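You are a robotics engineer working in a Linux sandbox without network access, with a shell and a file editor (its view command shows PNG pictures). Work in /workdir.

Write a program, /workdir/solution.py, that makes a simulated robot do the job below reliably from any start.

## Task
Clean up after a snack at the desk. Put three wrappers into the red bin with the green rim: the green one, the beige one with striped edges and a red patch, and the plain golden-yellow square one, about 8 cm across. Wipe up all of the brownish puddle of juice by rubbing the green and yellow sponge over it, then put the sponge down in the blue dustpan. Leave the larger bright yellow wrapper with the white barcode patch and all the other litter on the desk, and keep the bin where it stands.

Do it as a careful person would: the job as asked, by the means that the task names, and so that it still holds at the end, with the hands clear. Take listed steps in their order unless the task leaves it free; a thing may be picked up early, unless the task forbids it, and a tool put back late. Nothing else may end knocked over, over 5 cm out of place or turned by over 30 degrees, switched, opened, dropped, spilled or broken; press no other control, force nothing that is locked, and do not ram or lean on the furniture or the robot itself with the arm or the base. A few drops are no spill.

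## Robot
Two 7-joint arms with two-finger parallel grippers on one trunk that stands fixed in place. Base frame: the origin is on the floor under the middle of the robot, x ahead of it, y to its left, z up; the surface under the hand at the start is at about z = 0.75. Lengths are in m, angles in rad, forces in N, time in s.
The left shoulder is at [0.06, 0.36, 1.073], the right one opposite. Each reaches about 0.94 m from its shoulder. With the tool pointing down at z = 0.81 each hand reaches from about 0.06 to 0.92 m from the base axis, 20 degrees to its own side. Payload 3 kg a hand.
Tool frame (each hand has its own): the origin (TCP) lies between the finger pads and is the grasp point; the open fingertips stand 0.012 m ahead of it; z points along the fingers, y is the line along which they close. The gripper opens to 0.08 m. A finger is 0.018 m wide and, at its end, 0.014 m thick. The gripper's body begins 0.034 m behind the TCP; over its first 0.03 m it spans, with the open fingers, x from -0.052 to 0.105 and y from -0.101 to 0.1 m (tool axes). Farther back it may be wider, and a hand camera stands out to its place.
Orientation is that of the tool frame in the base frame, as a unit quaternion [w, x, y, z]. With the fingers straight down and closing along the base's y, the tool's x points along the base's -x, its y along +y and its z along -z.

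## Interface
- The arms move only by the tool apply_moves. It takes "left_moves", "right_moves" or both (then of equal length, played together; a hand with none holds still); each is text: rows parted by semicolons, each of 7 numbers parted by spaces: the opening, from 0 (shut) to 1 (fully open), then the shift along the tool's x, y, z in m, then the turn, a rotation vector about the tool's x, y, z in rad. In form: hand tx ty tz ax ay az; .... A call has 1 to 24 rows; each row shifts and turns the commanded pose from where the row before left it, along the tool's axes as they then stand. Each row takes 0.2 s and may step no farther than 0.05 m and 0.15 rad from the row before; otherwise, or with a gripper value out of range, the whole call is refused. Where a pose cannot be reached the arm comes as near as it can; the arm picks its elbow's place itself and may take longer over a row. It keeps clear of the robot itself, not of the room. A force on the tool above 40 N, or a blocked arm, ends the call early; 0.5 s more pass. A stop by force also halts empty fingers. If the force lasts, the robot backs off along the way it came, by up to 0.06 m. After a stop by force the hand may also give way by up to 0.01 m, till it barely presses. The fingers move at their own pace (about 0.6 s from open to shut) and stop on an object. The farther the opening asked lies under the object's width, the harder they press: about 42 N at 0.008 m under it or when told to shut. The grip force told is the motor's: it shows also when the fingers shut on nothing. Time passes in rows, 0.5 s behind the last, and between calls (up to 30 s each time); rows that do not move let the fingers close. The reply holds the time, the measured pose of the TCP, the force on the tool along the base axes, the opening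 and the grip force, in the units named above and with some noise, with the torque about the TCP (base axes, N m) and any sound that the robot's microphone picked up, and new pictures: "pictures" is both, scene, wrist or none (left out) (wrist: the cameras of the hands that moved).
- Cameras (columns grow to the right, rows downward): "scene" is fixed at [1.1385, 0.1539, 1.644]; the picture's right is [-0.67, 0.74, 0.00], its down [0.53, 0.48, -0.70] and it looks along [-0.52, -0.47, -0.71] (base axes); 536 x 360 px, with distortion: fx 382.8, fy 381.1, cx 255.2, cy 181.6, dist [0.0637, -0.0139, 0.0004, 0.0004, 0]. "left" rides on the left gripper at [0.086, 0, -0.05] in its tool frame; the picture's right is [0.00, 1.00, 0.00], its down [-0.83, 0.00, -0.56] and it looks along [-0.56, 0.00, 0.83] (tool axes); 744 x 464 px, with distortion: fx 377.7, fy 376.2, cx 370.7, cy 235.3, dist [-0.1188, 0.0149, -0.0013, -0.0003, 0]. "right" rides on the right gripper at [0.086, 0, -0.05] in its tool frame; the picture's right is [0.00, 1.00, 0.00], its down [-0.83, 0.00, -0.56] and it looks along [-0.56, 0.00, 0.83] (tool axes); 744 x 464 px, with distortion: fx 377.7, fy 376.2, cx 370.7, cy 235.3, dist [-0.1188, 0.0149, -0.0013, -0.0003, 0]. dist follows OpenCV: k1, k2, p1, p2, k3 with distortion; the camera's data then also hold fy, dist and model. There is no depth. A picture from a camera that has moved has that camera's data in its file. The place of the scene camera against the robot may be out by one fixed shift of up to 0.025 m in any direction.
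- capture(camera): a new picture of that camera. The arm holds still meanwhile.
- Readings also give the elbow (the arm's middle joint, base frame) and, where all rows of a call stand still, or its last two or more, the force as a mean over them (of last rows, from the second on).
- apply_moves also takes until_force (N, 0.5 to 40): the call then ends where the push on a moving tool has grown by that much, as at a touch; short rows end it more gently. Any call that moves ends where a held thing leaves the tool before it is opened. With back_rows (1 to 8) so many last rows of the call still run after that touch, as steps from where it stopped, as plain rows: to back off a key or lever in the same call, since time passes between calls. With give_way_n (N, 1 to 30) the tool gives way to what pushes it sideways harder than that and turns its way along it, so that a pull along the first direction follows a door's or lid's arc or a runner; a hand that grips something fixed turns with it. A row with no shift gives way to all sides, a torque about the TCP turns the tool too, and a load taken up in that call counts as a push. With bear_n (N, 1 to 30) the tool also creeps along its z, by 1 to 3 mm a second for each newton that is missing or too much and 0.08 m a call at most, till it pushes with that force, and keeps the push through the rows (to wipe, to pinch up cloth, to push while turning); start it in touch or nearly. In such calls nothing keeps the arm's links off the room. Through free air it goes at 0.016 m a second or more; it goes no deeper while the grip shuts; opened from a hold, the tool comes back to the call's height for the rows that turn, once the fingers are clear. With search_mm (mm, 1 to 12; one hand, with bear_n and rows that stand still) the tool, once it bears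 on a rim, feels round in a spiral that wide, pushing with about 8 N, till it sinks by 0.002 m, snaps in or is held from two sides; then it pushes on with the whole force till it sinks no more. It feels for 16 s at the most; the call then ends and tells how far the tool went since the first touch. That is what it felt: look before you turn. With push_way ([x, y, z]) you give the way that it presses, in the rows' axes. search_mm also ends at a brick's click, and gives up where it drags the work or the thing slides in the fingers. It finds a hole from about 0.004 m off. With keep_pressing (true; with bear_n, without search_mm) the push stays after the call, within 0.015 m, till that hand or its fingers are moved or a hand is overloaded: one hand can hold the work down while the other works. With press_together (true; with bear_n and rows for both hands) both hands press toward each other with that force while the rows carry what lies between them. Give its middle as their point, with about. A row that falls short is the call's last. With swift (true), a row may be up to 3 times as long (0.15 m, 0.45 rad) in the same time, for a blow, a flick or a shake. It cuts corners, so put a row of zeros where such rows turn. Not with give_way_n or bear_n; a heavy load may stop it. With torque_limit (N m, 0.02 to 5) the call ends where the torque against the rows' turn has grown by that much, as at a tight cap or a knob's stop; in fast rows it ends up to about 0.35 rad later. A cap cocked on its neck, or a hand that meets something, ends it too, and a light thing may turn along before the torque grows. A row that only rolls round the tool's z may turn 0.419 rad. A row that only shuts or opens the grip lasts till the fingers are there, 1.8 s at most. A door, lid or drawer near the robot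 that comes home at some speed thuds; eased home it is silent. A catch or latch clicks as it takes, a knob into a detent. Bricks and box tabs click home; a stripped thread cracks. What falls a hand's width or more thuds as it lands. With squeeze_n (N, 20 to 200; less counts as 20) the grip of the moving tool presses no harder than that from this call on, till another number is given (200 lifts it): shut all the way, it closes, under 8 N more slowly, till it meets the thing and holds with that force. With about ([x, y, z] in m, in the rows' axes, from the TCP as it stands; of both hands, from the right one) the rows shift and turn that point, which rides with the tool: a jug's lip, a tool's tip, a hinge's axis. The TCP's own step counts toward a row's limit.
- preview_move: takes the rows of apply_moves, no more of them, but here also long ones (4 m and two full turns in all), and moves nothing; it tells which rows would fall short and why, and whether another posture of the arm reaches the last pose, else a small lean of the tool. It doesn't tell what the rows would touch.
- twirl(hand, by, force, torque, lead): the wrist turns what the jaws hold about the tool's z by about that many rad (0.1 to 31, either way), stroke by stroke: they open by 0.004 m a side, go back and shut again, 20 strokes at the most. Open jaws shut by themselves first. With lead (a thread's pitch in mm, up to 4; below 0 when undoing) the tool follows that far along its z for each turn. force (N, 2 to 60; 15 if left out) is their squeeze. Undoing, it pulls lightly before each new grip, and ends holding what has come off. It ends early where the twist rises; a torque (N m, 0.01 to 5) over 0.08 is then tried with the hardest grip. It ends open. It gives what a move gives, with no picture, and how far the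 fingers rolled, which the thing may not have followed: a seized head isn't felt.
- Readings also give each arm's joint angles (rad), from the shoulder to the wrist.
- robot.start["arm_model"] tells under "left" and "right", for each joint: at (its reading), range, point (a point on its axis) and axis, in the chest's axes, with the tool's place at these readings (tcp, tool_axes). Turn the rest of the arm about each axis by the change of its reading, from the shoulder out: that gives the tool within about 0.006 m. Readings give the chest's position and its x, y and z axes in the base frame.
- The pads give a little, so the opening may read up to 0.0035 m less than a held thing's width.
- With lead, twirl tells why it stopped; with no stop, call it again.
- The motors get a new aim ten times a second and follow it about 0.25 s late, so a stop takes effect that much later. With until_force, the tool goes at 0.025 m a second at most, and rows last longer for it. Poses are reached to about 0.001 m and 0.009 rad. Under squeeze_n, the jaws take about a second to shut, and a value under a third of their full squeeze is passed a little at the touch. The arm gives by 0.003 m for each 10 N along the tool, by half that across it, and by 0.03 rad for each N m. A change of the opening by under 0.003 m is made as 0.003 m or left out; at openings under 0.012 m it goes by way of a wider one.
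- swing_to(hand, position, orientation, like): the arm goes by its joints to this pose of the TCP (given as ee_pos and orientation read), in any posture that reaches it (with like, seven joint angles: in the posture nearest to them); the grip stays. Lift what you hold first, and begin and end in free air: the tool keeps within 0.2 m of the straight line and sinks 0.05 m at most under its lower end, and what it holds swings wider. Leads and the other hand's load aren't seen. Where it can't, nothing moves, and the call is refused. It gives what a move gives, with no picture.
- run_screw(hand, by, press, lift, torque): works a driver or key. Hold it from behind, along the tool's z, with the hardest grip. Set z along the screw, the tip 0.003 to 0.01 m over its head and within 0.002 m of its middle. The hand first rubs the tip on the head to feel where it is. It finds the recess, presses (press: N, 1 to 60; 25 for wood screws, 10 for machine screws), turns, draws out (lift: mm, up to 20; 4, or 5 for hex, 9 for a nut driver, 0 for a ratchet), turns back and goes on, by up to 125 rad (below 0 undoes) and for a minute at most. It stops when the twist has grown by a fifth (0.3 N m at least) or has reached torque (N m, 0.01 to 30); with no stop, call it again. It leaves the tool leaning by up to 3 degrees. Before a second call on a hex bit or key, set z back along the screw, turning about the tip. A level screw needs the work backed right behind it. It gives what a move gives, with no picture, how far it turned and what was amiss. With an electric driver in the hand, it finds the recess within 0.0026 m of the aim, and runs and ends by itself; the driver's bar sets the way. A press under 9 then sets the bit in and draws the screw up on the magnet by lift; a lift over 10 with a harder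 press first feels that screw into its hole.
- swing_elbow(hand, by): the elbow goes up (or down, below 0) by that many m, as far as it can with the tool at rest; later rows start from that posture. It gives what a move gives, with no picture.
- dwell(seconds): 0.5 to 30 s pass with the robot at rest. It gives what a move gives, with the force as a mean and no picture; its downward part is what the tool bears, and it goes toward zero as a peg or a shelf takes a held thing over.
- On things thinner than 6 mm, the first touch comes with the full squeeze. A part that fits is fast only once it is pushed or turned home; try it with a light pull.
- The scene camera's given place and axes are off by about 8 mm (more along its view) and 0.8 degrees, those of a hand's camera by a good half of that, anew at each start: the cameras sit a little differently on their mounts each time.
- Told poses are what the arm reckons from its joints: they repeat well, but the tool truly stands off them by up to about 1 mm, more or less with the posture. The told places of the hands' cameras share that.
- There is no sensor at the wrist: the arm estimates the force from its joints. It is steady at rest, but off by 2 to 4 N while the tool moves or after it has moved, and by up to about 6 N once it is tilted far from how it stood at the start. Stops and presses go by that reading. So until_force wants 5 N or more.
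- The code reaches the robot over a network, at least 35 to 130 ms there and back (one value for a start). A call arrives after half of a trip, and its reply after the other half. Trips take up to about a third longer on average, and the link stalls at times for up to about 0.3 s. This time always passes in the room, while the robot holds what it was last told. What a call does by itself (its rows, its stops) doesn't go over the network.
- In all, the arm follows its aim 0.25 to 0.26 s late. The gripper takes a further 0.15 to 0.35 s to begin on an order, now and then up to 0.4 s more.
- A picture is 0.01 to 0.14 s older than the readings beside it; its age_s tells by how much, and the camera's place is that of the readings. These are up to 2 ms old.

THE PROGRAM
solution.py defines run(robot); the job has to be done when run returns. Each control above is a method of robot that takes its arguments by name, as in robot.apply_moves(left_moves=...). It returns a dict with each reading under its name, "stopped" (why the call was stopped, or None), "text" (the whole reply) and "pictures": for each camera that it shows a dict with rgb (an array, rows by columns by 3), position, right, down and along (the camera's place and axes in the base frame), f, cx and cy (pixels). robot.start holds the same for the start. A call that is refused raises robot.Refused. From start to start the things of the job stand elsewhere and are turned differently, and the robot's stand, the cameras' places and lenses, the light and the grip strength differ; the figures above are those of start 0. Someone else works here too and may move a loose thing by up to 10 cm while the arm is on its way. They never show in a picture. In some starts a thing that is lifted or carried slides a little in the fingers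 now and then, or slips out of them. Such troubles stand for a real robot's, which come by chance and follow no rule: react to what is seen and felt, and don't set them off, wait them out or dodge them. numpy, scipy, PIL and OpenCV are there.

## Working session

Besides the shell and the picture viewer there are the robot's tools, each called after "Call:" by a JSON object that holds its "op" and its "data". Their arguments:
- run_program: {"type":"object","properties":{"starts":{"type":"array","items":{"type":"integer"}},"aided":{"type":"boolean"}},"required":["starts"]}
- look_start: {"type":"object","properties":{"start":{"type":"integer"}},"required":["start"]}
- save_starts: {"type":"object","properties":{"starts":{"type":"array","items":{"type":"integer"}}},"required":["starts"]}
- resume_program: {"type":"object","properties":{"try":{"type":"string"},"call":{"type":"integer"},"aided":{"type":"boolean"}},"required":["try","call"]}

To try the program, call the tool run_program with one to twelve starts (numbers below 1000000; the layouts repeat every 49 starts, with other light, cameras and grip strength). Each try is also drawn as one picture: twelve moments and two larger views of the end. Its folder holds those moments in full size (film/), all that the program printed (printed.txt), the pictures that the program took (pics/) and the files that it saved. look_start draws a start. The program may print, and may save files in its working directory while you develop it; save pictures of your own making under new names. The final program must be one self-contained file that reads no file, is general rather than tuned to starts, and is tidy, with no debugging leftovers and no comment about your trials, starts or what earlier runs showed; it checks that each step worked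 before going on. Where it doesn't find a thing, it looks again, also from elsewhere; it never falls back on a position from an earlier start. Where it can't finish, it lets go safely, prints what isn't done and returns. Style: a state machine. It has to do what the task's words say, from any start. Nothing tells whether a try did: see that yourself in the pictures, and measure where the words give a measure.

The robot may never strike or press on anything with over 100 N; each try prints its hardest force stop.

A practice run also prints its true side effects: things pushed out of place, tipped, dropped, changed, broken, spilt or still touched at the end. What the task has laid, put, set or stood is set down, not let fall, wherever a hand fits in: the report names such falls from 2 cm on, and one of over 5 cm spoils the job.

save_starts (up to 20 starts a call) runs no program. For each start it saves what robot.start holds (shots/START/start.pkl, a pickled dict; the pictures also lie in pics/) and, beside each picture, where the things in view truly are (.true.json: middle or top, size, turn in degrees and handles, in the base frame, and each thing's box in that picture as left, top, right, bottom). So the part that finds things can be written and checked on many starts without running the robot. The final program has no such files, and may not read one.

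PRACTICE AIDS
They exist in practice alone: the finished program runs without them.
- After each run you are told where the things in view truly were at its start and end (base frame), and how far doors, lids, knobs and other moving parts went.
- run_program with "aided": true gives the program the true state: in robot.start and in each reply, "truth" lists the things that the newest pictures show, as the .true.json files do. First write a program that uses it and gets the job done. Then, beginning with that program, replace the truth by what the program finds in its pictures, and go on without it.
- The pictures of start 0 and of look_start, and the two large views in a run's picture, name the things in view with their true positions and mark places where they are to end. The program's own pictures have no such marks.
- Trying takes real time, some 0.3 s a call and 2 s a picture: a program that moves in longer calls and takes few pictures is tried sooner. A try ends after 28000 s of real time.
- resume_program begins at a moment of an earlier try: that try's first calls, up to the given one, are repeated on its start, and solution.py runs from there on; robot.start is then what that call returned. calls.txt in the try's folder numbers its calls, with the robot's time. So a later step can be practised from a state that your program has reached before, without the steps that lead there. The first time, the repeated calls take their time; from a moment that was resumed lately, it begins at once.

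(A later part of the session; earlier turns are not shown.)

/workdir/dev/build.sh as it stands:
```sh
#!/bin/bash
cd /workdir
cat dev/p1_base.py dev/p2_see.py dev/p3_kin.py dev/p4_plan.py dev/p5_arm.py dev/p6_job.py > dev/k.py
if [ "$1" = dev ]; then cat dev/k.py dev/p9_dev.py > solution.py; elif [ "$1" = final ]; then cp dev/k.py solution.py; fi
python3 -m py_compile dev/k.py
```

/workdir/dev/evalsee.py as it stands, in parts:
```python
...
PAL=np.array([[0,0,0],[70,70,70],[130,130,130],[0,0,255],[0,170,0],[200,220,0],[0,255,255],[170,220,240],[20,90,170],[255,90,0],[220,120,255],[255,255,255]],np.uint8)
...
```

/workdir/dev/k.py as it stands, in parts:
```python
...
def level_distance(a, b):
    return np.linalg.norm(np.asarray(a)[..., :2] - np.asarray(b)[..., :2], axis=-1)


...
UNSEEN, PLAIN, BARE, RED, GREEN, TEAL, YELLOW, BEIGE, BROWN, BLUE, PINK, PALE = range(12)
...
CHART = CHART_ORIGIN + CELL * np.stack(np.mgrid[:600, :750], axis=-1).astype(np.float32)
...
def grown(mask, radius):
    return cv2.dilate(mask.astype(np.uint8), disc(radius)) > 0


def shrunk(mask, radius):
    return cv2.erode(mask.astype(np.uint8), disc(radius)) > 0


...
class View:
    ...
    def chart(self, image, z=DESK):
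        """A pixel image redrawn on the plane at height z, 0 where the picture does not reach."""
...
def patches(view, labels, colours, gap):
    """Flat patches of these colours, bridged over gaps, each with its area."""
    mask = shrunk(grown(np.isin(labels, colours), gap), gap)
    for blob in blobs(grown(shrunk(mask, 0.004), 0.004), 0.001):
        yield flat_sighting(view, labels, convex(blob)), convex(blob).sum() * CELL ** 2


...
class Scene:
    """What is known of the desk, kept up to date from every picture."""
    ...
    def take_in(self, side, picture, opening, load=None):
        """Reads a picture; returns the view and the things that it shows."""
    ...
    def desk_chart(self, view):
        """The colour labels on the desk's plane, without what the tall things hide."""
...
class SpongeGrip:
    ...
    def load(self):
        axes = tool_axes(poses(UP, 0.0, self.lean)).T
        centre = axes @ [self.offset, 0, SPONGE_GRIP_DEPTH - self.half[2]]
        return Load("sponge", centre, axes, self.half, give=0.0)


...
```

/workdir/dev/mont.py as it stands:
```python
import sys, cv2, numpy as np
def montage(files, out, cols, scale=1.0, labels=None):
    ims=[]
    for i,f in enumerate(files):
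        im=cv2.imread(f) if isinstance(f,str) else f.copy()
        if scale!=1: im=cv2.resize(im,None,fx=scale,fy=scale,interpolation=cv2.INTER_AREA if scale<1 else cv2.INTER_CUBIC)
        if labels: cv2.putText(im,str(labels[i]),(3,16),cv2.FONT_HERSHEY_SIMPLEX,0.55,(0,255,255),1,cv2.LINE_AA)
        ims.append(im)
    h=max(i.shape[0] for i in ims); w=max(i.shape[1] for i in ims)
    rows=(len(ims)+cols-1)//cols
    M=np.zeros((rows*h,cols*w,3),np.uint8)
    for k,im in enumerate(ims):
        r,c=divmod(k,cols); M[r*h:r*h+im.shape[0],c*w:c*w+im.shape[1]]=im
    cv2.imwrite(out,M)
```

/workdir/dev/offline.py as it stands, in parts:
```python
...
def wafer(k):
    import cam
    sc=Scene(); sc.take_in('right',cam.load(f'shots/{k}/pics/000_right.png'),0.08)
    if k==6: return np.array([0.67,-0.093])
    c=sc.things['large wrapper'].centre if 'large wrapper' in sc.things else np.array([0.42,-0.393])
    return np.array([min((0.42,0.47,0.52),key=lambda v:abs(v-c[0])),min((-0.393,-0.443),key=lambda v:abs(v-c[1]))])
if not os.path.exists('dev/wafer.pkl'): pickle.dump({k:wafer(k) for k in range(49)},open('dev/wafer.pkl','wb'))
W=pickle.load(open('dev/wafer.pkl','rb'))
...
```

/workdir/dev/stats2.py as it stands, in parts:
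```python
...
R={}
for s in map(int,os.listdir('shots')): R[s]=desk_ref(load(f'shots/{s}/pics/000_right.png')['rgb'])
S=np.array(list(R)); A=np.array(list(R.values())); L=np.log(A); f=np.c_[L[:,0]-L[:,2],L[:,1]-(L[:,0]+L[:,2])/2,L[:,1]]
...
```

Call:
{"op": "resume_program", "data": {"try": "017_start989", "call": 58, "aided": true}}

```text
start 989: the program ran to its end; ended at 184 s after 35 calls; force stops 0; side effects: sponge is still touched; picture: runs/018_start989/film.png
truly, at the start (base frame, m): toffee wrapper middle [0.348, -0.041, 0.757], turned 160.0 degrees; red bin middle [0.78, -0.25, 0.849], turned -90.0 degrees; pea snack wrapper middle [0.461, 0.022, 0.755], turned 69.0 degrees; cake wrapper middle [0.82, -0.023, 0.754], turned 101.0 degrees; sponge middle [0.61, -0.203, 0.766]; desk dustpan middle [0.858, -0.535, 0.778], turned 75.0 degrees
truly, at the end (base frame, m): toffee wrapper middle [0.782, -0.265, 0.773]; red bin middle [0.78, -0.25, 0.849], turned -90.0 degrees; pea snack wrapper middle [0.759, -0.257, 0.759]; cake wrapper middle [0.794, -0.246, 0.763]; sponge middle [0.515, -0.199, 0.853], turned -163.0 degrees; desk dustpan middle [0.858, -0.535, 0.778], turned 75.0 degrees; wafer wrapper middle [0.52, -0.393, 0.756], turned -39.0 degrees; green bin ring middle [0.78, -0.25, 0.938], turned -90.0 degrees
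ge-tcp [ 0.0052 -0.0085 -0.0126] sz 0.7680', [0.095, 0.065, 0.032]) None
h 0.002 [ 0.4441 -0.23    0.7787  2.0364  0.2157 -0.4272] [1.9 0.3 1.8] 0.0315 9.5 ('sponge-tcp [ 0.0049 -0.009  -0.0117] sz 0.7670', [0.095, 0.065, 0.032]) None
h 0.000 [ 0.4436 -0.2303  0.7763  2.0364  0.2157 -0.4272] [1.9 1.  3.6] 0.0315 9.9 ('sponge-tcp [ 0.0054 -0.0087 -0.0103] sz 0.7660', [0.095, 0.065, 0.032]) None
h -0.002 [ 0.4444 -0.2302  0.7744  2.0364  0.2157 -0.4272] [1.7 0.  4.9] 0.0315 10.6 ('sponge-tcp [ 0.0046 -0.0088 -0.0084] sz 0.7660', [0.095, 0.065, 0.032]) None
h -0.004 [ 0.4441 -0.23    0.7733  2.025   0.2192 -0.4347] [ 1.7 -0.1  6.2] 0.0315 10.3 ('sponge-tcp [ 0.0049 -0.009  -0.0073] sz 0.7660', [0.095, 0.065, 0.032]) None
pass [ 0.437  -0.2129  0.7726  2.041   0.2178 -0.4251] [5.8 0.7 6.9] 0.0315 10.3 ('sponge-tcp [ 0.006  -0.0091 -0.0066] sz 0.7660', [0.095, 0.065, 0.032]) None
rest [ 0.437  -0.213   0.7726  2.041   0.2167 -0.4268] [5.6 0.6 7. ] 0.0315 10.9 ('sponge-tcp [ 0.006  -0.009  -0.0066] sz 0.7660', [0.095, 0.065, 0.032]) None
up [ 0.4352 -0.2136  0.7997  2.041   0.2084 -0.4288] [ 2.5  0.5 -2.1] 0.0312 8.7 ('sponge-tcp [ 0.0048 -0.0094 -0.0157] sz 0.7840', [0.095, 0.065, 0.032]) None
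down [ 0.4442 -0.2297  0.7758  2.0325  0.2174 -0.4318] [ 2.5 -0.4  4.3] 0.0315 10.4 ('sponge-tcp [ 0.0048 -0.0093 -0.0098] sz 0.7660', [0.095, 0.065, 0.032]) None
pass [ 0.4351 -0.2139  0.7727  2.029   0.2097 -0.4277] [ 1.  -2.3  5.6] 0.0315 10.0 ('sponge-tcp [ 0.0039 -0.0101 -0.0067] sz 0.7660', [0.095, 0.065, 0.032]) None
rest [ 0.4352 -0.2139  0.7727  2.0301  0.2125 -0.4265] [ 1.1 -2.2  5.5] 0.0315 10.9 ('sponge-tcp [ 0.0038 -0.0101 -0.0067] sz 0.7660', [0.095, 0.065, 0.032]) None
up [ 0.4361 -0.2142  0.8006  2.0318  0.2113 -0.4256] [ 1.9 -0.1 -1.9] 0.0312 9.0 ('sponge-tcp [ 0.0049 -0.0088 -0.0156] sz 0.7850', [0.095, 0.065, 0.032]) None
down [ 0.4437 -0.2299  0.7748  2.0318  0.2158 -0.4259] [ 2.6 -0.9  5.2] 0.0315 10.2 ('sponge-tcp [ 0.0053 -0.0091 -0.0088] sz 0.7660', [0.095, 0.065, 0.032]) None
pass [ 0.4367 -0.2127  0.7736  2.0336  0.218  -0.4269] [5.5 0.4 6.3] 0.0315 10.3 ('sponge-tcp [ 0.0063 -0.0093 -0.0076] sz 0.7660', [0.095, 0.065, 0.032]) None
rest [ 0.4367 -0.2127  0.7737  2.0336  0.2169 -0.4286] [5.5 0.3 6.3] 0.0315 10.4 ('sponge-tcp [ 0.0063 -0.0093 -0.0077] sz 0.7660', [0.095, 0.065, 0.032]) None
up [ 0.4355 -0.214   0.8009  2.0336  0.2113 -0.43  ] [ 2.6  1.3 -1.5] 0.0312 8.8 ('sponge-tcp [ 0.0045 -0.009  -0.0159] sz 0.7850', [0.095, 0.065, 0.032]) None
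```

```bash
cd /workdir; head -8 runs/018_start989/printed.txt | cut -c1-260; ls runs/018_start989/pics; cat > /tmp/m.py <<'E'
import sys; sys.path.insert(0,'/workdir/dev')
from mont import montage
import glob
f=sorted(glob.glob('/workdir/runs/018_start989/pics/*right.png'))[-3:]
print(f)
montage(f,'/workdir/view/w.png',3,0.6,None)
E
python3 /tmp/m.py
```

```text
['stopped', 'text', 'time', 'left_ee_pos', 'left_orientation', 'left_ft_force', 'left_wrist_torque', 'left_gripper_width', 'left_grasp_force', 'left_joint angles', 'left_elbow', 'right_ee_pos', 'right_orientation', 'right_ft_force', 'right_wrist_torque', 'righ
start [ 0.6107 -0.1925  0.8166  1.5664  0.0846 -0.4772] [ 2.3 -0.2 -1.9] 0.0452 4.7 ('sponge-tcp [ 0.0013 -0.0105 -0.0126] sz 0.8040', [0.095, 0.065, 0.032]) None
squeeze 0.038 [ 0.6108 -0.1925  0.8165  1.5679  0.0879 -0.4829] [ 2.   0.  -0.6] 0.0369 7.0 ('sponge-tcp [ 0.0022 -0.0105 -0.0135] sz 0.8030', [0.095, 0.065, 0.032]) None
squeeze 0.032 [ 0.6108 -0.1925  0.8165  1.5679  0.0879 -0.4829] [ 2.  -0.1 -0.6] 0.0312 8.9 ('sponge-tcp [ 0.0022 -0.0105 -0.0155] sz 0.8010', [0.095, 0.065, 0.032]) None
above [ 0.4435 -0.2302  0.7959  2.0318  0.2152 -0.4232] [ 2.6  0.3 -0.6] 0.0312 8.4 ('sponge-tcp [ 0.0055 -0.0088 -0.0159] sz 0.7800', [0.095, 0.065, 0.032]) None
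h 0.004 [ 0.4448 -0.2295  0.7806  2.0307  0.2148 -0.4351] [ 1.6 -0.6  1.2] 0.0312 9.2 ('sponge-tcp [ 0.0052 -0.0085 -0.0126] sz 0.7680', [0.095, 0.065, 0.032]) None
h 0.002 [ 0.4441 -0.23    0.7787  2.0364  0.2157 -0.4272] [1.9 0.3 1.8] 0.0315 9.5 ('sponge-tcp [ 0.0049 -0.009  -0.0117] sz 0.7670', [0.095, 0.065, 0.032]) None
h 0.000 [ 0.4436 -0.2303  0.7763  2.0364  0.2157 -0.4272] [1.9 1.  3.6] 0.0315 9.9 ('sponge-tcp [ 0.0054 -0.0087 -0.0103] sz 0.7660', [0.095, 0.065, 0.032]) None
098_right.json
098_right.png
108_right.json
108_right.png
119_right.json
119_right.png
['/workdir/runs/018_start989/pics/098_right.png', '/workdir/runs/018_start989/pics/108_right.png', '/workdir/runs/018_start989/pics/119_right.png']
```

View /workdir/view/w.png

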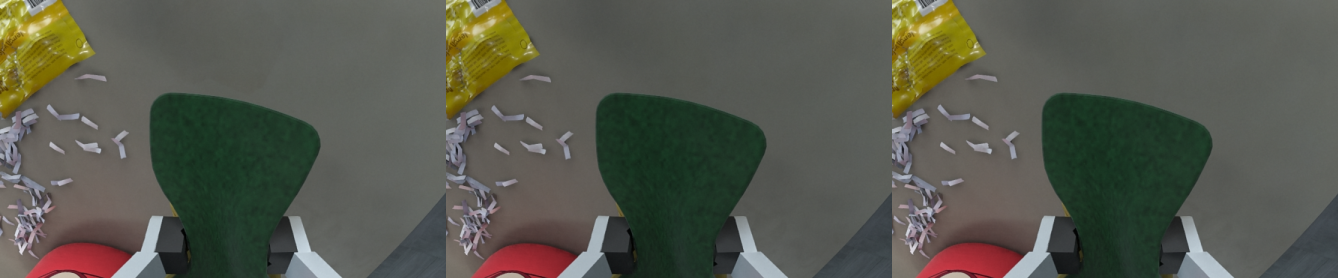

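```bash
cd /workdir; for s in runs/016_start0 runs/017_*; do echo == $s; grep -A3 "squeeze_n': 20}" $s/log.txt | grep -E "^   #" | grep -oE " w[0-9.-]+ g[0-9]+" | tr '\n' ' '; echo; grep DEBUG $s/log.txt | cut -c1-100; done; cat dev/evalsee.py
```

```text
== runs/016_start0
 w0.0017 g20  w0.0014 g20  w0.0014 g21  w0.0014 g21  w0.0017 g21  w0.0017 g20 
  DEBUG [   0  258    0 4404   97    0   10    0    5    0    0    3]
  DEBUG [   0  375    4 4191    0    4    0  122   49    0    0   36]
  DEBUG [   0  347    0 3970    4    3  142   91  195    0    0   29]
== runs/017_start1000
 w0.0017 g20  w0.0017 g20  w0.0015 g20  w0.0015 g21  w0.0017 g21  w0.0019 g20 
  DEBUG [  0.    7.9   0.  171.3   2.2   0.    0.    0.    0.2   0.    0.    0. ]
  DEBUG [  0.   21.    0.  158.    0.2   0.4   0.    0.2   1.5   0.    0.    0.2]
  DEBUG [0.000e+00 1.330e+01 0.000e+00 1.482e+02 1.000e-01 3.000e-01 5.000e+00
  DEBUG (np.int64(0), np.int64(0), np.int64(1032))
== runs/017_start1001
 w0.0016 g18  w0.0016 g18  w0.0016 g19  w0.0016 g18  w0.0016 g18  w0.0016 g19  w0.0016 g19  w0.0016 g18  w0.0016 g18  w0.0016 g18  w0.0012 g17  w0.0012 g17 
  DEBUG [  0.    6.1   0.  165.1   8.    0.    0.    0.2   0.3   0.    0.    1.8]
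  DEBUG [3.820e+01 4.300e+00 0.000e+00 1.296e+02 7.200e+00 0.000e+00 1.000e-01
  DEBUG (np.int64(0), np.int64(28), np.int64(1125))
== runs/017_start1008
 w0.0018 g20  w0.0018 g20  w0.0018 g21  w0.0018 g21  w0.0018 g20  w0.0014 g19 
  DEBUG [  0.    5.1   0.  165.9   8.6   0.    0.    0.    0.2   0.    0.    1.8]
  DEBUG [  0.   19.9   0.  152.6   0.2   1.    0.    6.    0.4   0.    0.    1.6]
  DEBUG [  0.   11.6   0.  150.1   0.    0.6   2.3   6.1   9.4   0.    0.    1.4]
  DEBUG (np.int64(0), np.int64(0), np.int64(1000))
== runs/017_start986
 w0.0016 g17  w0.0016 g18  w0.0016 g18  w0.0016 g19  w0.0016 g18  w0.0016 g17 
  DEBUG [0.000e+00 7.900e+00 0.000e+00 1.657e+02 6.400e+00 0.000e+00 1.000e-01
  DEBUG [  0.    6.8   0.  161.3   0.6   0.3   0.    7.2   4.5   0.    0.    0.7]
  DEBUG [  0.    4.4   0.  157.3   1.2   0.4   1.5   5.4   8.9   0.    0.    2.3]
  DEBUG (np.int64(0), np.int64(85), np.int64(1070))
== runs/017_start988
 w0.0016 g18  w0.0016 g18  w0.0016 g19  w0.0016 g19  w0.0016 g18  w0.0016 g18 
  DEBUG [  0.    7.2   0.  167.8   5.2   0.    0.4   0.    0.3   0.    0.    0.7]
  DEBUG [0.000e+00 1.560e+01 1.000e-01 1.526e+02 2.000e-01 6.000e-01 0.000e+00
  DEBUG [  0.   12.    0.  145.6   0.    0.7   1.9   6.8  11.8   0.    0.    2.8]
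  DEBUG (np.int64(0), np.int64(34), np.int64(1016))
== runs/017_start989
 w0.0015 g19  w0.0015 g19  w0.0008 g20  w0.0008 g40  w0.0015 g20  w0.0015 g19 
  DEBUG [0.000e+00 6.100e+00 0.000e+00 1.692e+02 4.800e+00 0.000e+00 7.000e-01
  DEBUG [  0.   14.8   0.  155.2   1.3   0.7   0.    7.2   1.9   0.    0.    0.8]
  DEBUG [  0.   13.1   0.  150.    0.2   0.2   7.3   1.4   8.9   0.    0.    0.6]
  DEBUG (np.int64(0), np.int64(2), np.int64(1065))
import sys,glob,os,json,time,pickle; sys.path.insert(0,'dev')
os.system('dev/build.sh')
from cam import load; from mont import montage; from k import *
PAL=np.array([[0,0,0],[70,70,70],[130,130,130],[0,0,255],[0,170,0],[200,220,0],[0,255,255],[170,220,240],[20,90,170],[255,90,0],[220,120,255],[255,255,255]],np.uint8)
NM={'bin':'red bin','sponge':'sponge','green wrapper':'pea snack wrapper','golden wrapper':'toffee wrapper','beige wrapper':'cake wrapper','dustpan':'desk dustpan','tumbler':'pink star cap'}
def true_xy(T,off=None):
    w=off if off is not None else np.array(T['pink star cap']['centre'][:2])-[0.508,0.309]
    o={k:np.array(T[v]['centre'][:2]) for k,v in NM.items() if v in T}
    o['tumbler']=w+[0.508,0.309]; o['large wrapper']=w; o['puddle']=w+[-0.074,0.158]; o['rail']=w+[0.487,0]
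    y=np.radians(T['desk dustpan']['yaw']); o['dustpan']=o['dustpan']-0.05*np.array([np.cos(y),np.sin(y)])
    return o
if __name__=='__main__':
  err={}; ims=[]
  for r in sorted(glob.glob('runs/010_*')):
    T=json.load(open(r+'/truth.json')); X=true_xy(T); sc=Scene(); line_=r[-3:]
    for f in sorted(glob.glob(r+'/pics/*right.png')):
        t=time.time(); v,seen=sc.take_in('right',load(f),0.08); dt=time.time()-t
        line_+=' |'
        for n,s in seen.items():
            e=s.centre[:2]-X[n]
            if n=='rail': e[1]=s.yaw/10
            if n=='dustpan':
                y=np.radians(T['desk dustpan']['yaw']); e=np.array([[np.cos(y),np.sin(y)],[-np.sin(y),np.cos(y)]])@e
                if abs(wrapped(s.yaw-y))>0.1: line_+='PANYAW'
            err.setdefault(n,[]).append(e); line_+=' %s%.0f'%(n[:3],1000*np.linalg.norm(e))
        if r[-3:] in sys.argv[1:]: ims.append(PAL[v.labels])
    print(line_,'%.1fs'%dt)
  for n,e in err.items(): print(n,len(e),(np.mean(e,0)*1000).round(1),(np.std(e,0)*1000).round(1))
  if ims: montage(ims,'view/a.png',5,0.52)
```

```bash
cd /workdir; sed -n 168,215p runs/017_start1001/log.txt | cut -c1-190 | grep -v "bin ring"; grep -B1 -A8 "w0.0008 g20" runs/017_start989/log.txt | cut -c1-170; python3 dev/evalsee.py | cut -c1-250
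```

```text
  plan_look r cost 0.1 [0.453 -0.102 1.023 0.131 -0.496 -0.061] {'ahead': -0.5, 'aside': 0.004, 'further': 0.999} 0.3s
   #88 t186.9 r n7 [0.453 -0.101 1.023 0.130 -0.488 -0.062] F [2 -2 2] w0.0800 g0 clr 99/99/99 q [0.2 0.1 0.3 2.0 0.2 1.5 0.3]  
  LOOK #89 right eye [0.40 -0.11 1.11] | large[0.523 -0.392] e3, golden[0.441 -0.069] e8, beige[0.621 -0.073] e6 part, puddle[0.454 -0.233]
  plan_pinch r cost 0.0 [0.441 -0.069 0.764 0.118 0.000 0.000] {'lean': 0.0, 'ahead': -0.0, 'aside': -0.0} 0.2s
  plan_hover r cost 0.0 [0.440 -0.069 0.874 0.118 0.000 0.000] {'x': -0.0, 'y': 0.0, 'z': 0.11} 0.2s
   #90 t189.2 r n5 [0.440 -0.070 0.875 0.116 -0.012 -0.007] F [-1 -2 1] w0.0800 g0 clr 99/99/99 q [0.3 0.2 0.3 2.5 -0.1 0.5 0.6]  
  LOOK #91 right eye [0.35 -0.08 0.93] | golden[0.443 -0.070] e10, beige[0.640 -0.072] e25, puddle[0.452 -0.234] part
  plan_pinch r cost 0.0 [0.443 -0.069 0.764 0.105 -0.015 -0.002] {'lean': -0.016, 'ahead': 0.0, 'aside': 0.0} 0.2s
   #92 t190.9 r n3 [0.443 -0.069 0.794 0.106 -0.012 0.001] F [-1 -0 1] w0.0800 g0 clr 78/99/99 q [0.4 0.4 0.3 2.4 -0.3 0.4 0.7]  
   #93 t193.7 r n16 [0.444 -0.070 0.763 0.106 -0.012 0.001] F [3 0 3] w0.0800 g0 clr 46/99/99 q [0.4 0.5 0.2 2.4 -0.3 0.3 0.8] {'until_force': 5.0} stopped in row 11: touch
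      TRUTH toffee wrapper [0.433 -0.071 0.759] -> [0.430 -0.071 0.775]
   #94 t198.0 r n2 [0.444 -0.070 0.763 0.104 -0.016 -0.001] F [1 -1 5] w0.0012 g17 clr 46/99/99 q [0.4 0.5 0.2 2.4 -0.3 0.3 0.8] {'bear_n': 4, 'squeeze_n': 20} 
   #95 t199.2 r n3 [0.443 -0.069 0.801 0.104 -0.014 0.001] F [1 -0 -2] w0.0012 g17 clr 85/99/99 q [0.3 0.4 0.3 2.4 -0.2 0.4 0.7]  
DISCARD_WRAPPER golden wrapper t199
  plan_drop r cost 0.2 [0.832 -0.264 0.936 -0.399 0.020 0.006] {'ahead': 0.016, 'aside': 0.013, 'x': -0.002, 'y': -0.002, 'z': -0.037} 0.3s
   #96 t202.8 r n12 [0.712 -0.212 1.046 -0.397 0.025 0.003] F [0 -0 0] w0.0012 g16 clr 99/99/99 q [0.1 0.4 0.1 1.6 -0.1 1.1 0.7]  
   #97 t204.5 r n4 [0.832 -0.264 1.016 -0.399 0.013 0.004] F [0 2 -0] w0.0012 g17 clr 92/99/99 q [0.1 0.9 0.1 0.9 -0.1 1.4 0.5]  
   #98 t206.3 r n6 [0.833 -0.259 0.965 -0.401 0.037 0.011] F [-5 3 39] w0.0004 g31 clr 44/99/99 q [0.1 0.9 0.1 1.0 -0.1 1.2 0.6]  
   #99 t207.1 r n2 [0.834 -0.260 0.966 -0.405 0.037 0.011] F [2 -1 6] w0.0004 g31 clr 45/99/99 q [0.1 0.9 0.1 1.0 -0.1 1.2 0.6]  stopped in row 2: passed its limit at 55 N 
!! TROUBLE discard_wrapper Trouble('the arm was stopped: stopped in row 2 (right hand): the force on the tool passed its limit at 55 N (the readings are from after the stop); the commanded p
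RECOVER golden wrapper t207
   #100 t208.2 r n3 [0.834 -0.260 0.984 -0.403 0.039 0.012] F [2 -1 -0] w0.0000 g24 clr 62/99/99 q [0.1 0.9 0.1 1.0 -0.1 1.2 0.6]  
!! TROUBLE recover Trouble('the golden wrapper slipped out')
RECOVER golden wrapper t208
      TRUTH toffee wrapper [0.819 -0.260 0.997] -> [0.859 -0.168 0.761]
   #101 t210.0 r n2 [0.834 -0.259 0.984 -0.403 0.039 0.012] F [2 -1 0] w0.0800 g0 clr 43/99/99 q [0.1 0.9 0.1 1.0 -0.1 1.2 0.6]  
CHECK_BIN golden wrapper t210
  plan_look r cost 0.5 [0.764 -0.283 1.132 -0.366 -0.150 0.246] {'ahead': -0.229, 'aside': 0.176, 'further': 0.995} 0.3s
   #102 t212.0 r n5 [0.764 -0.283 1.132 -0.362 -0.149 0.243] F [2 -1 0] w0.0800 g0 clr 99/99/99 q [-0.1 0.7 0.2 0.9 0.1 1.7 0.5]  
  LOOK #103 right eye [0.69 -0.27 1.20] | bin[0.833 -0.360] e3 part
  plan_look r cost 1.0 [0.755 -0.177 1.006 0.350 -0.133 -0.474] {'ahead': -0.288, 'aside': -0.4, 'further': 1.018} 0.3s
   #104 t216.3 r n11 [0.756 -0.178 1.007 0.346 -0.139 -0.471] F [1 -1 1] w0.0800 g0 clr 75/99/99 q [0.3 0.9 0.1 0.9 -0.4 1.7 0.1]  
  LOOK #105 right eye [0.68 -0.18 1.07] | bin[0.832 -0.366] e5 part, large[0.868 -0.164] e417, beige[0.629 -0.074] e14 part
  plan_look r cost 0.8 [0.765 -0.187 1.016 -0.313 -0.183 -0.133] {'ahead': -0.133, 'aside': -0.183, 'further': 1.028} 0.3s
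   #106 t220.1 r n8 [0.765 -0.186 1.014 -0.311 -0.186 -0.135] F [1 -2 2] w0.0800 g0 clr 73/99/99 q [0.2 0.9 0.1 0.9 -0.1 1.6 0.6]  
  LOOK #107 right eye [0.69 -0.15 1.07] | bin[0.831 -0.368] e7 part, large[0.868 -0.167] e415
  plan_look r cost 0.2 [0.456 -0.145 1.114 0.988 -0.280 -0.414] {'ahead': -0.5, 'aside': 0.006, 'further': 1.003} 0.3s
   #108 t224.7 r n13 [0.456 -0.145 1.113 0.987 -0.277 -0.415] F [3 -2 2] w0.0800 g0 clr 99/99/99 q [0.3 -0.0 0.3 2.0 -0.2 1.7 -0.4]  
  LOOK #109 right eye [0.43 -0.19 1.20] | sponge[0.603 -0.206] e5, large[0.521 -0.389] e5, beige[0.620 -0.068] e7 part, puddle[0.453 -0.230]
  plan_look r cost 0.2 [0.687 -0.034 1.097 1.067 -0.045 -0.325] {'ahead': -0.307, 'aside': -0.117, 'further': 0.981} 0.3s
   #110 t228.2 r n8 [0.687 -0.035 1.099 1.067 -0.047 -0.319] F [2 -1 -1] w0.0800 g0 clr 99/99/99 q [0.4 0.7 0.3 0.9 -0.4 1.7 -0.5]  
  LOOK #111 right eye [0.65 -0.09 1.17] | large[0.867 -0.170] e413, beige[0.619 -0.071] e4
  plan_look r cost 0.2 [0.727 -0.528 1.111 0.594 -0.331 -0.331] {'ahead': -0.46, 'aside': -0.09, 'further': 1.0} 0.3s
   #112 t233.3 r n15 [0.727 -0.526 1.112 0.595 -0.324 -0.336] F [3 -2 2] w0.0800 g0 clr 99/99/99 q [-0.2 0.7 0.1 0.9 -0.4 1.8 -0.7]  
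  LOOK #113 right eye [0.68 -0.55 1.20] | dustpan[0.808 -0.580] e3, sponge[0.599 -0.199] e9, large[0.517 -0.381] e12, beige[0.632 -0.068] e18 part, puddle[0.456 -0.233] part
  plan_look r cost 0.6 [0.615 0.145 1.090 1.357 0.147 -0.180] {'ahead': -0.144, 'aside': -0.182, 'further': 1.007} 0.3s
      TRUTH cake wrapper [0.821 -0.024 0.753] -> [0.821 -0.022 0.759]
   #23 t52.7 r n2 [0.808 -0.024 0.765 0.111 0.184 0.016] F [1 -0 4] w0.0008 g20 clr 29/28/35 q [0.4 1.3 0.2 0.8 -0.3 0.9 0.4] {'bear_n': 4, 'squeeze_n': 20} 
   #24 t54.4 r n3 [0.808 -0.024 0.801 0.109 0.184 0.014] F [1 0 -1] w0.0008 g40 clr 10/39/46 q [0.4 1.2 0.2 0.9 -0.3 0.9 0.4]  
DISCARD_WRAPPER beige wrapper t54
  plan_drop r cost 0.2 [0.774 -0.255 0.937 0.137 0.008 0.026] {'ahead': 0.011, 'aside': 0.024, 'x': -0.0, 'y': -0.003, 'z': -0.038} 0.4s
   #25 t58.2 r n12 [0.759 0.025 1.018 0.109 0.182 0.014] F [2 -0 -1] w0.0008 g40 clr 99/99/99 q [0.4 0.8 0.2 1.0 -0.2 1.1 0.5]  
   #26 t60.6 r n9 [0.774 -0.255 1.017 0.140 0.006 0.032] F [1 -0 -0] w0.0008 g40 clr 92/99/99 q [0.0 0.6 0.2 1.4 -0.1 1.2 0.0]  
   #27 t62.4 r n6 [0.775 -0.255 0.936 0.140 0.010 0.025] F [1 0 0] w0.0008 g40 clr 16/99/99 q [0.0 0.7 0.2 1.4 -0.1 1.0 0.0]  
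      TRUTH cake wrapper [0.786 -0.250 0.923] -> [0.793 -0.251 0.764]
   #28 t64.1 r n2 [0.775 -0.255 0.937 0.140 0.010 0.025] F [1 0 -0] w0.0798 g0 clr 17/99/99 q [0.0 0.7 0.2 1.4 -0.1 1.0 0.0]  
490 | bin4 rai14 dus5 spo4 gre13 lar4 gol3 bei29 pud2 | spo4 gre9 lar1 gol5 bei3 pud5 | bin5 dus6 rai1 | bin8 bei7 | bin4 dus9 rai5 bei12 0.4s
491 | bin3 rai8 dus6 spo1 gre6 lar5 bei3 pud3 | spo3 gre7 lar4 gol5 bei1 pud7 | bin1 dus2 rai3 | bin3 spo3 gre6 bei7 | bin0 dus3 spo2 gre4 bei7 0.4s
492 | bin3 rai13 dus4 spo4 gre8 lar6 bei2 pud9 | spo2 gre6 lar8 gol7 bei2 pud9 | bin3 dus3 rai3 | bin5 gre4 bei2 | bin1 dus1 rai1 gre8 bei19 0.7s
493 | bin2 rai1 dus2 spo2 gre4 lar5 bei7 pud6 | spo1 gre5 lar5 gol5 bei4 pud7 | bin2 dus2 rai1 | bin1 spo2 gre6 bei3 | bin0 dus5 rai8 spo0 bei4 0.5s
495 | bin8 rai7 dus11 spo7 gre11 lar11 bei50 pud2 | dus13 spo6 gre7 lar7 gol11 bei21 pud1 | bin6 dus8 rai5 | bin7 gre8 bei13 | bin5 dus12 spo7 bei21 0.4s
496 | bin10 rai9 dus8 spo11 gre11 lar12 gol23 bei28 pud10 | dus6 spo7 gre7 lar8 gol18 bei14 pud7 | bin17 dus8 rai5 | bin11 dus12 bei25 0.6s
497 | bin9 rai16 dus7 spo9 gre11 lar7 gol13 bei17 | spo7 gre9 lar7 gol11 bei35 pud1 | bin9 dus6 rai9 | bin5 gre6 bei10 | bin6 dus5 rai5 spo482 gre6 bei12 0.7s
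498 | bin9 rai9 dus7 spo5 gre8 | dus9 spo6 gre9 lar5 gol11 bei8 pud3 | bin8 dus5 rai5 | bin4 bei9 | bin6 dus7 rai9 gre5 bei8 0.6s
500 | bin1 rai2 dus1 spo4 gre11 lar7 bei9 pud10 | spo1 gre7 lar5 gol5 bei6 pud5 | bin4 dus0 rai3 | bin1 bei6 | bin2 dus1 bei7 0.5s
502 | bin9 rai15 dus9 spo6 gre7 lar3 gol15 bei13 pud9 | spo3 gre10 lar10 gol11 bei40 pud6 | bin14 dus7 rai19 | bin10 spo6 gre4 bei3 | bin6 dus8 spo9 gre8 bei6 0.4s
504 | bin1 rai7 dus1 spo2 gre5 lar6 pud9 | spo3 gre6 lar10 gol8 bei21 pud10 | bin3 dus2 rai3 | bin7 bei10 | bin2 dus5 rai3 bei40 0.5s
506 | bin2 rai4 dus3 spo1 gre7 lar5 bei16 pud6 | dus3 spo1 gre9 lar7 gol5 bei22 pud7 | bin4 dus1 rai2 | bin3 gre6 bei3 | bin1 dus1 rai5 gre6 bei27 0.4s
bin 47 [-2.  -1.1] [3.4 4.6]
rail 31 [-3.1  0.1] [7.  2.2]
dustpan 40 [-2.2 -0.4] [3.9 4.6]
sponge 32 [ 10.5 -10.3] [65.5 52.8]
green wrapper 37 [-4.3 -2.3] [4.5 3.8]
large wrapper 23 [-3.1  4.4] [3.2 3. ]
golden wrapper 16 [-1.9 -3.5] [7.  7.7]
beige wrapper 45 [-9.2  0.4] [11.8  9.8]
puddle 22 [4.3 2.4] [3.9 2.9]
```

```bash
cd /workdir; ls runs/017_start1001/pics | grep png | tr '\n' ' '; python3 - <<'E'
import sys; sys.path.insert(0,'dev')
from mont import montage
import glob
f=sorted(glob.glob('runs/017_start1001/pics/*right.png'))
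print(len(f))
E
grep -c LOOK runs/017_start1001/log.txt; grep LOOK runs/017_start1001/log.txt | awk '{print $2}' | tr '\n' ' '
```

```text
000_left.png 000_right.png 000_scene.png 004_right.png 007_right.png 021_right.png 025_right.png 048_right.png 050_right.png 071_right.png 074_right.png 094_right.png 114_right.png 117_right.png 130_right.png 133_right.png 135_right.png 137_right.png 140_right.png 142_right.png 144_right.png 147_right.png 149_right.png 151_right.png 154_right.png 156_right.png 171_right.png 181_right.png 26
27
#0 #0 #3 #5 #16 #19 #36 #38 #54 #56 #72 #89 #91 #103 #105 #107 #109 #111 #113 #115 #117 #119 #121 #123 #125 #138 #147 
```

```bash
cd /workdir; cat > /tmp/m.py <<'E'
import sys; sys.path.insert(0,'/workdir/dev')
from mont import montage
from cam import load
from k import *
from evalsee import PAL
r='/workdir/runs/017_start1001/pics/'
sc=Scene(); ims=[]; labs=[]
for n in ['000','004','114','133','135','140']:
    v,seen=sc.take_in('right',load(r+n+'_right.png'),0.08)
    lab=sc.desk_chart(v)
    sat=v.chart(v.hsv[...,1].copy()); hue=v.chart(v.hsv[...,0].copy()); val=v.chart(v.hsv[...,2].copy())
    for t,a in patches(v,lab,(YELLOW,),0.004): print(n,t.centre[:2].round(3),'area %.4f'%a,'whole',t.whole,'sat %.2f hue %.0f val %.2f'%(np.median(sat[t.mask]),np.median(hue[t.mask]),np.median(val[t.mask])))
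    if n in('114','133','140'): ims.append(r+n+'_right.png'); labs.append(PAL[v.labels])
montage(ims+labs,'/workdir/view/w.png',3,0.6,None)
E
python3 /tmp/m.py
```

```text
000 [ 0.519 -0.39 ] area 0.0093 whole True sat 0.75 hue 55 val 1.55
000 [0.435 0.027] area 0.0052 whole True sat 0.79 hue 49 val 1.38
114 [ 0.523 -0.392] area 0.0097 whole True sat 0.70 hue 53 val 1.51
114 [ 0.441 -0.069] area 0.0052 whole True sat 0.87 hue 47 val 1.22
133 [ 0.868 -0.164] area 0.0068 whole True sat 0.70 hue 45 val 1.38
135 [ 0.868 -0.167] area 0.0068 whole True sat 0.76 hue 46 val 1.38
140 [ 0.867 -0.17 ] area 0.0066 whole True sat 0.80 hue 46 val 1.35
```

View /workdir/view/w.png

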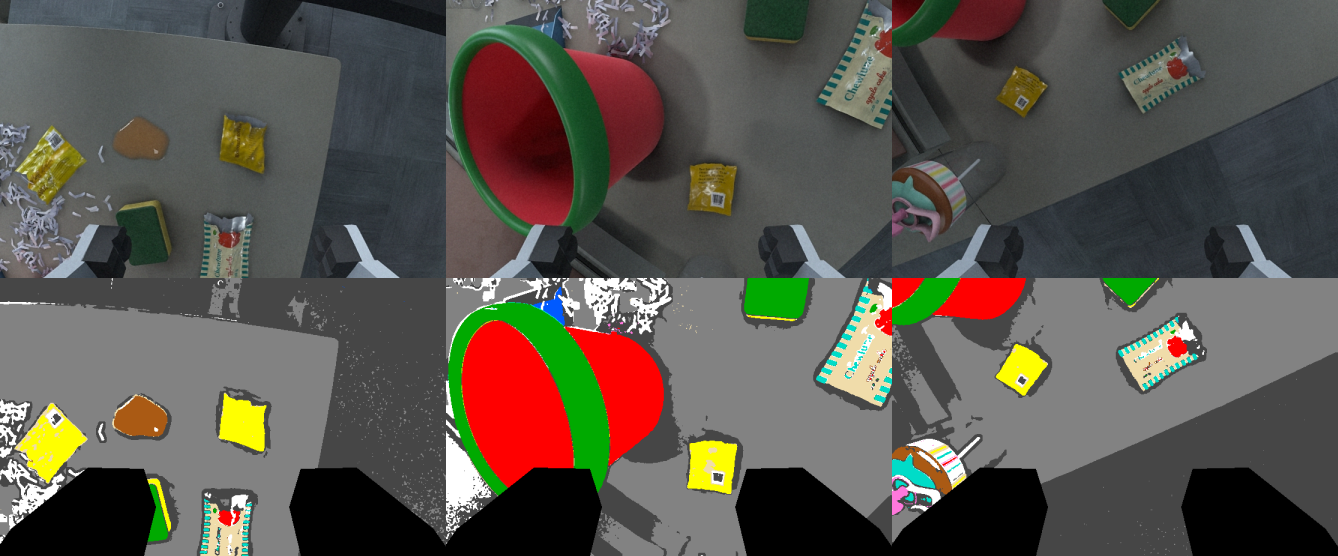

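```bash
cd /workdir; cat > /tmp/m.py <<'E'
import sys,glob,pickle,os; sys.path.insert(0,'/workdir/dev')
from mont import montage
from cam import load
from k import *
from evalsee import PAL
W=pickle.load(open('dev/wafer.pkl','rb'))
S={'large':[],'gold':[]}
runs=[(int(r.split('start')[1]),sorted(glob.glob(r+'/pics/*right.png'))) for r in sorted(glob.glob('runs/010_*'))]
runs+=[(s,[f'shots/{s}/pics/000_right.png',f'shots/{s}/pics/000_left.png']) for s in list(range(0,49))+list(range(700,720))]
for s,fs in runs:
    sc=Scene()
    for f in fs:
        v,seen=sc.take_in('left' if 'left' in f else 'right',load(f),0.08)
        lab=sc.desk_chart(v)
        if 'sponge' in seen: lab[grown(seen['sponge'].mask,0.004)]=PLAIN
        H=[v.chart(v.hsv[...,i].copy()) for i in range(3)]
        for t,a in patches(v,lab,(YELLOW,),0.004):
            if not t.whole or a<0.002: continue
            d=sorted(cv2.minAreaRect(np.float32(CHART[t.mask]))[1])
            S['large' if level_distance(t.centre,W[s%49])<0.05 else 'gold'].append([a*100,d[1],d[0],*[np.median(h[t.mask]) for h in H]])
np.set_printoptions(precision=3,suppress=True)
for k,v in S.items():
    v=np.array(v); print(k,len(v)); print(np.percentile(v,[0,3,50,97,100],axis=0))
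sc=Scene(); fs=sorted(glob.glob('runs/010_start497/pics/*right.png'))
for f in fs: v,seen=sc.take_in('right',load(f),0.08)
print(seen['sponge'], sc.things['bin'].centre)
lab=sc.desk_chart(v); im=PAL[lab]; im[seen['sponge'].mask&~shrunk(seen['sponge'].mask,0.002)]=(255,0,255)
montage([fs[-1],cv2.resize(im[150:614,6:750],(744,464))],'/workdir/view/w.png',2,0.8,None)
E
python3 /tmp/m.py
```

```text
large 96
[[ 0.813  0.11   0.081 50.878  0.597  1.25 ]
 [ 0.824  0.111  0.082 52.073  0.604  1.28 ]
 [ 0.869  0.114  0.084 58.952  0.688  1.451]
 [ 0.934  0.12   0.086 65.284  0.76   1.65 ]
 [ 0.941  0.123  0.087 67.229  0.772  1.716]]
gold 42
[[ 0.427  0.068  0.064 46.748  0.644  1.057]
 [ 0.443  0.07   0.068 46.807  0.721  1.105]
 [ 0.487  0.074  0.071 50.696  0.768  1.262]
 [ 0.537  0.081  0.074 56.156  0.815  1.431]
 [ 0.54   0.085  0.075 59.079  0.82   1.541]]
Sighting(centre=array([ 0.843, -0.503,  0.766]), doubt=np.float64(0.018277856811551356), whole=np.False_, yaw=np.float64(1.9584581515335064), half=array([0.046, 0.031, 0.016])) [ 0.691 -0.289  0.952]
```

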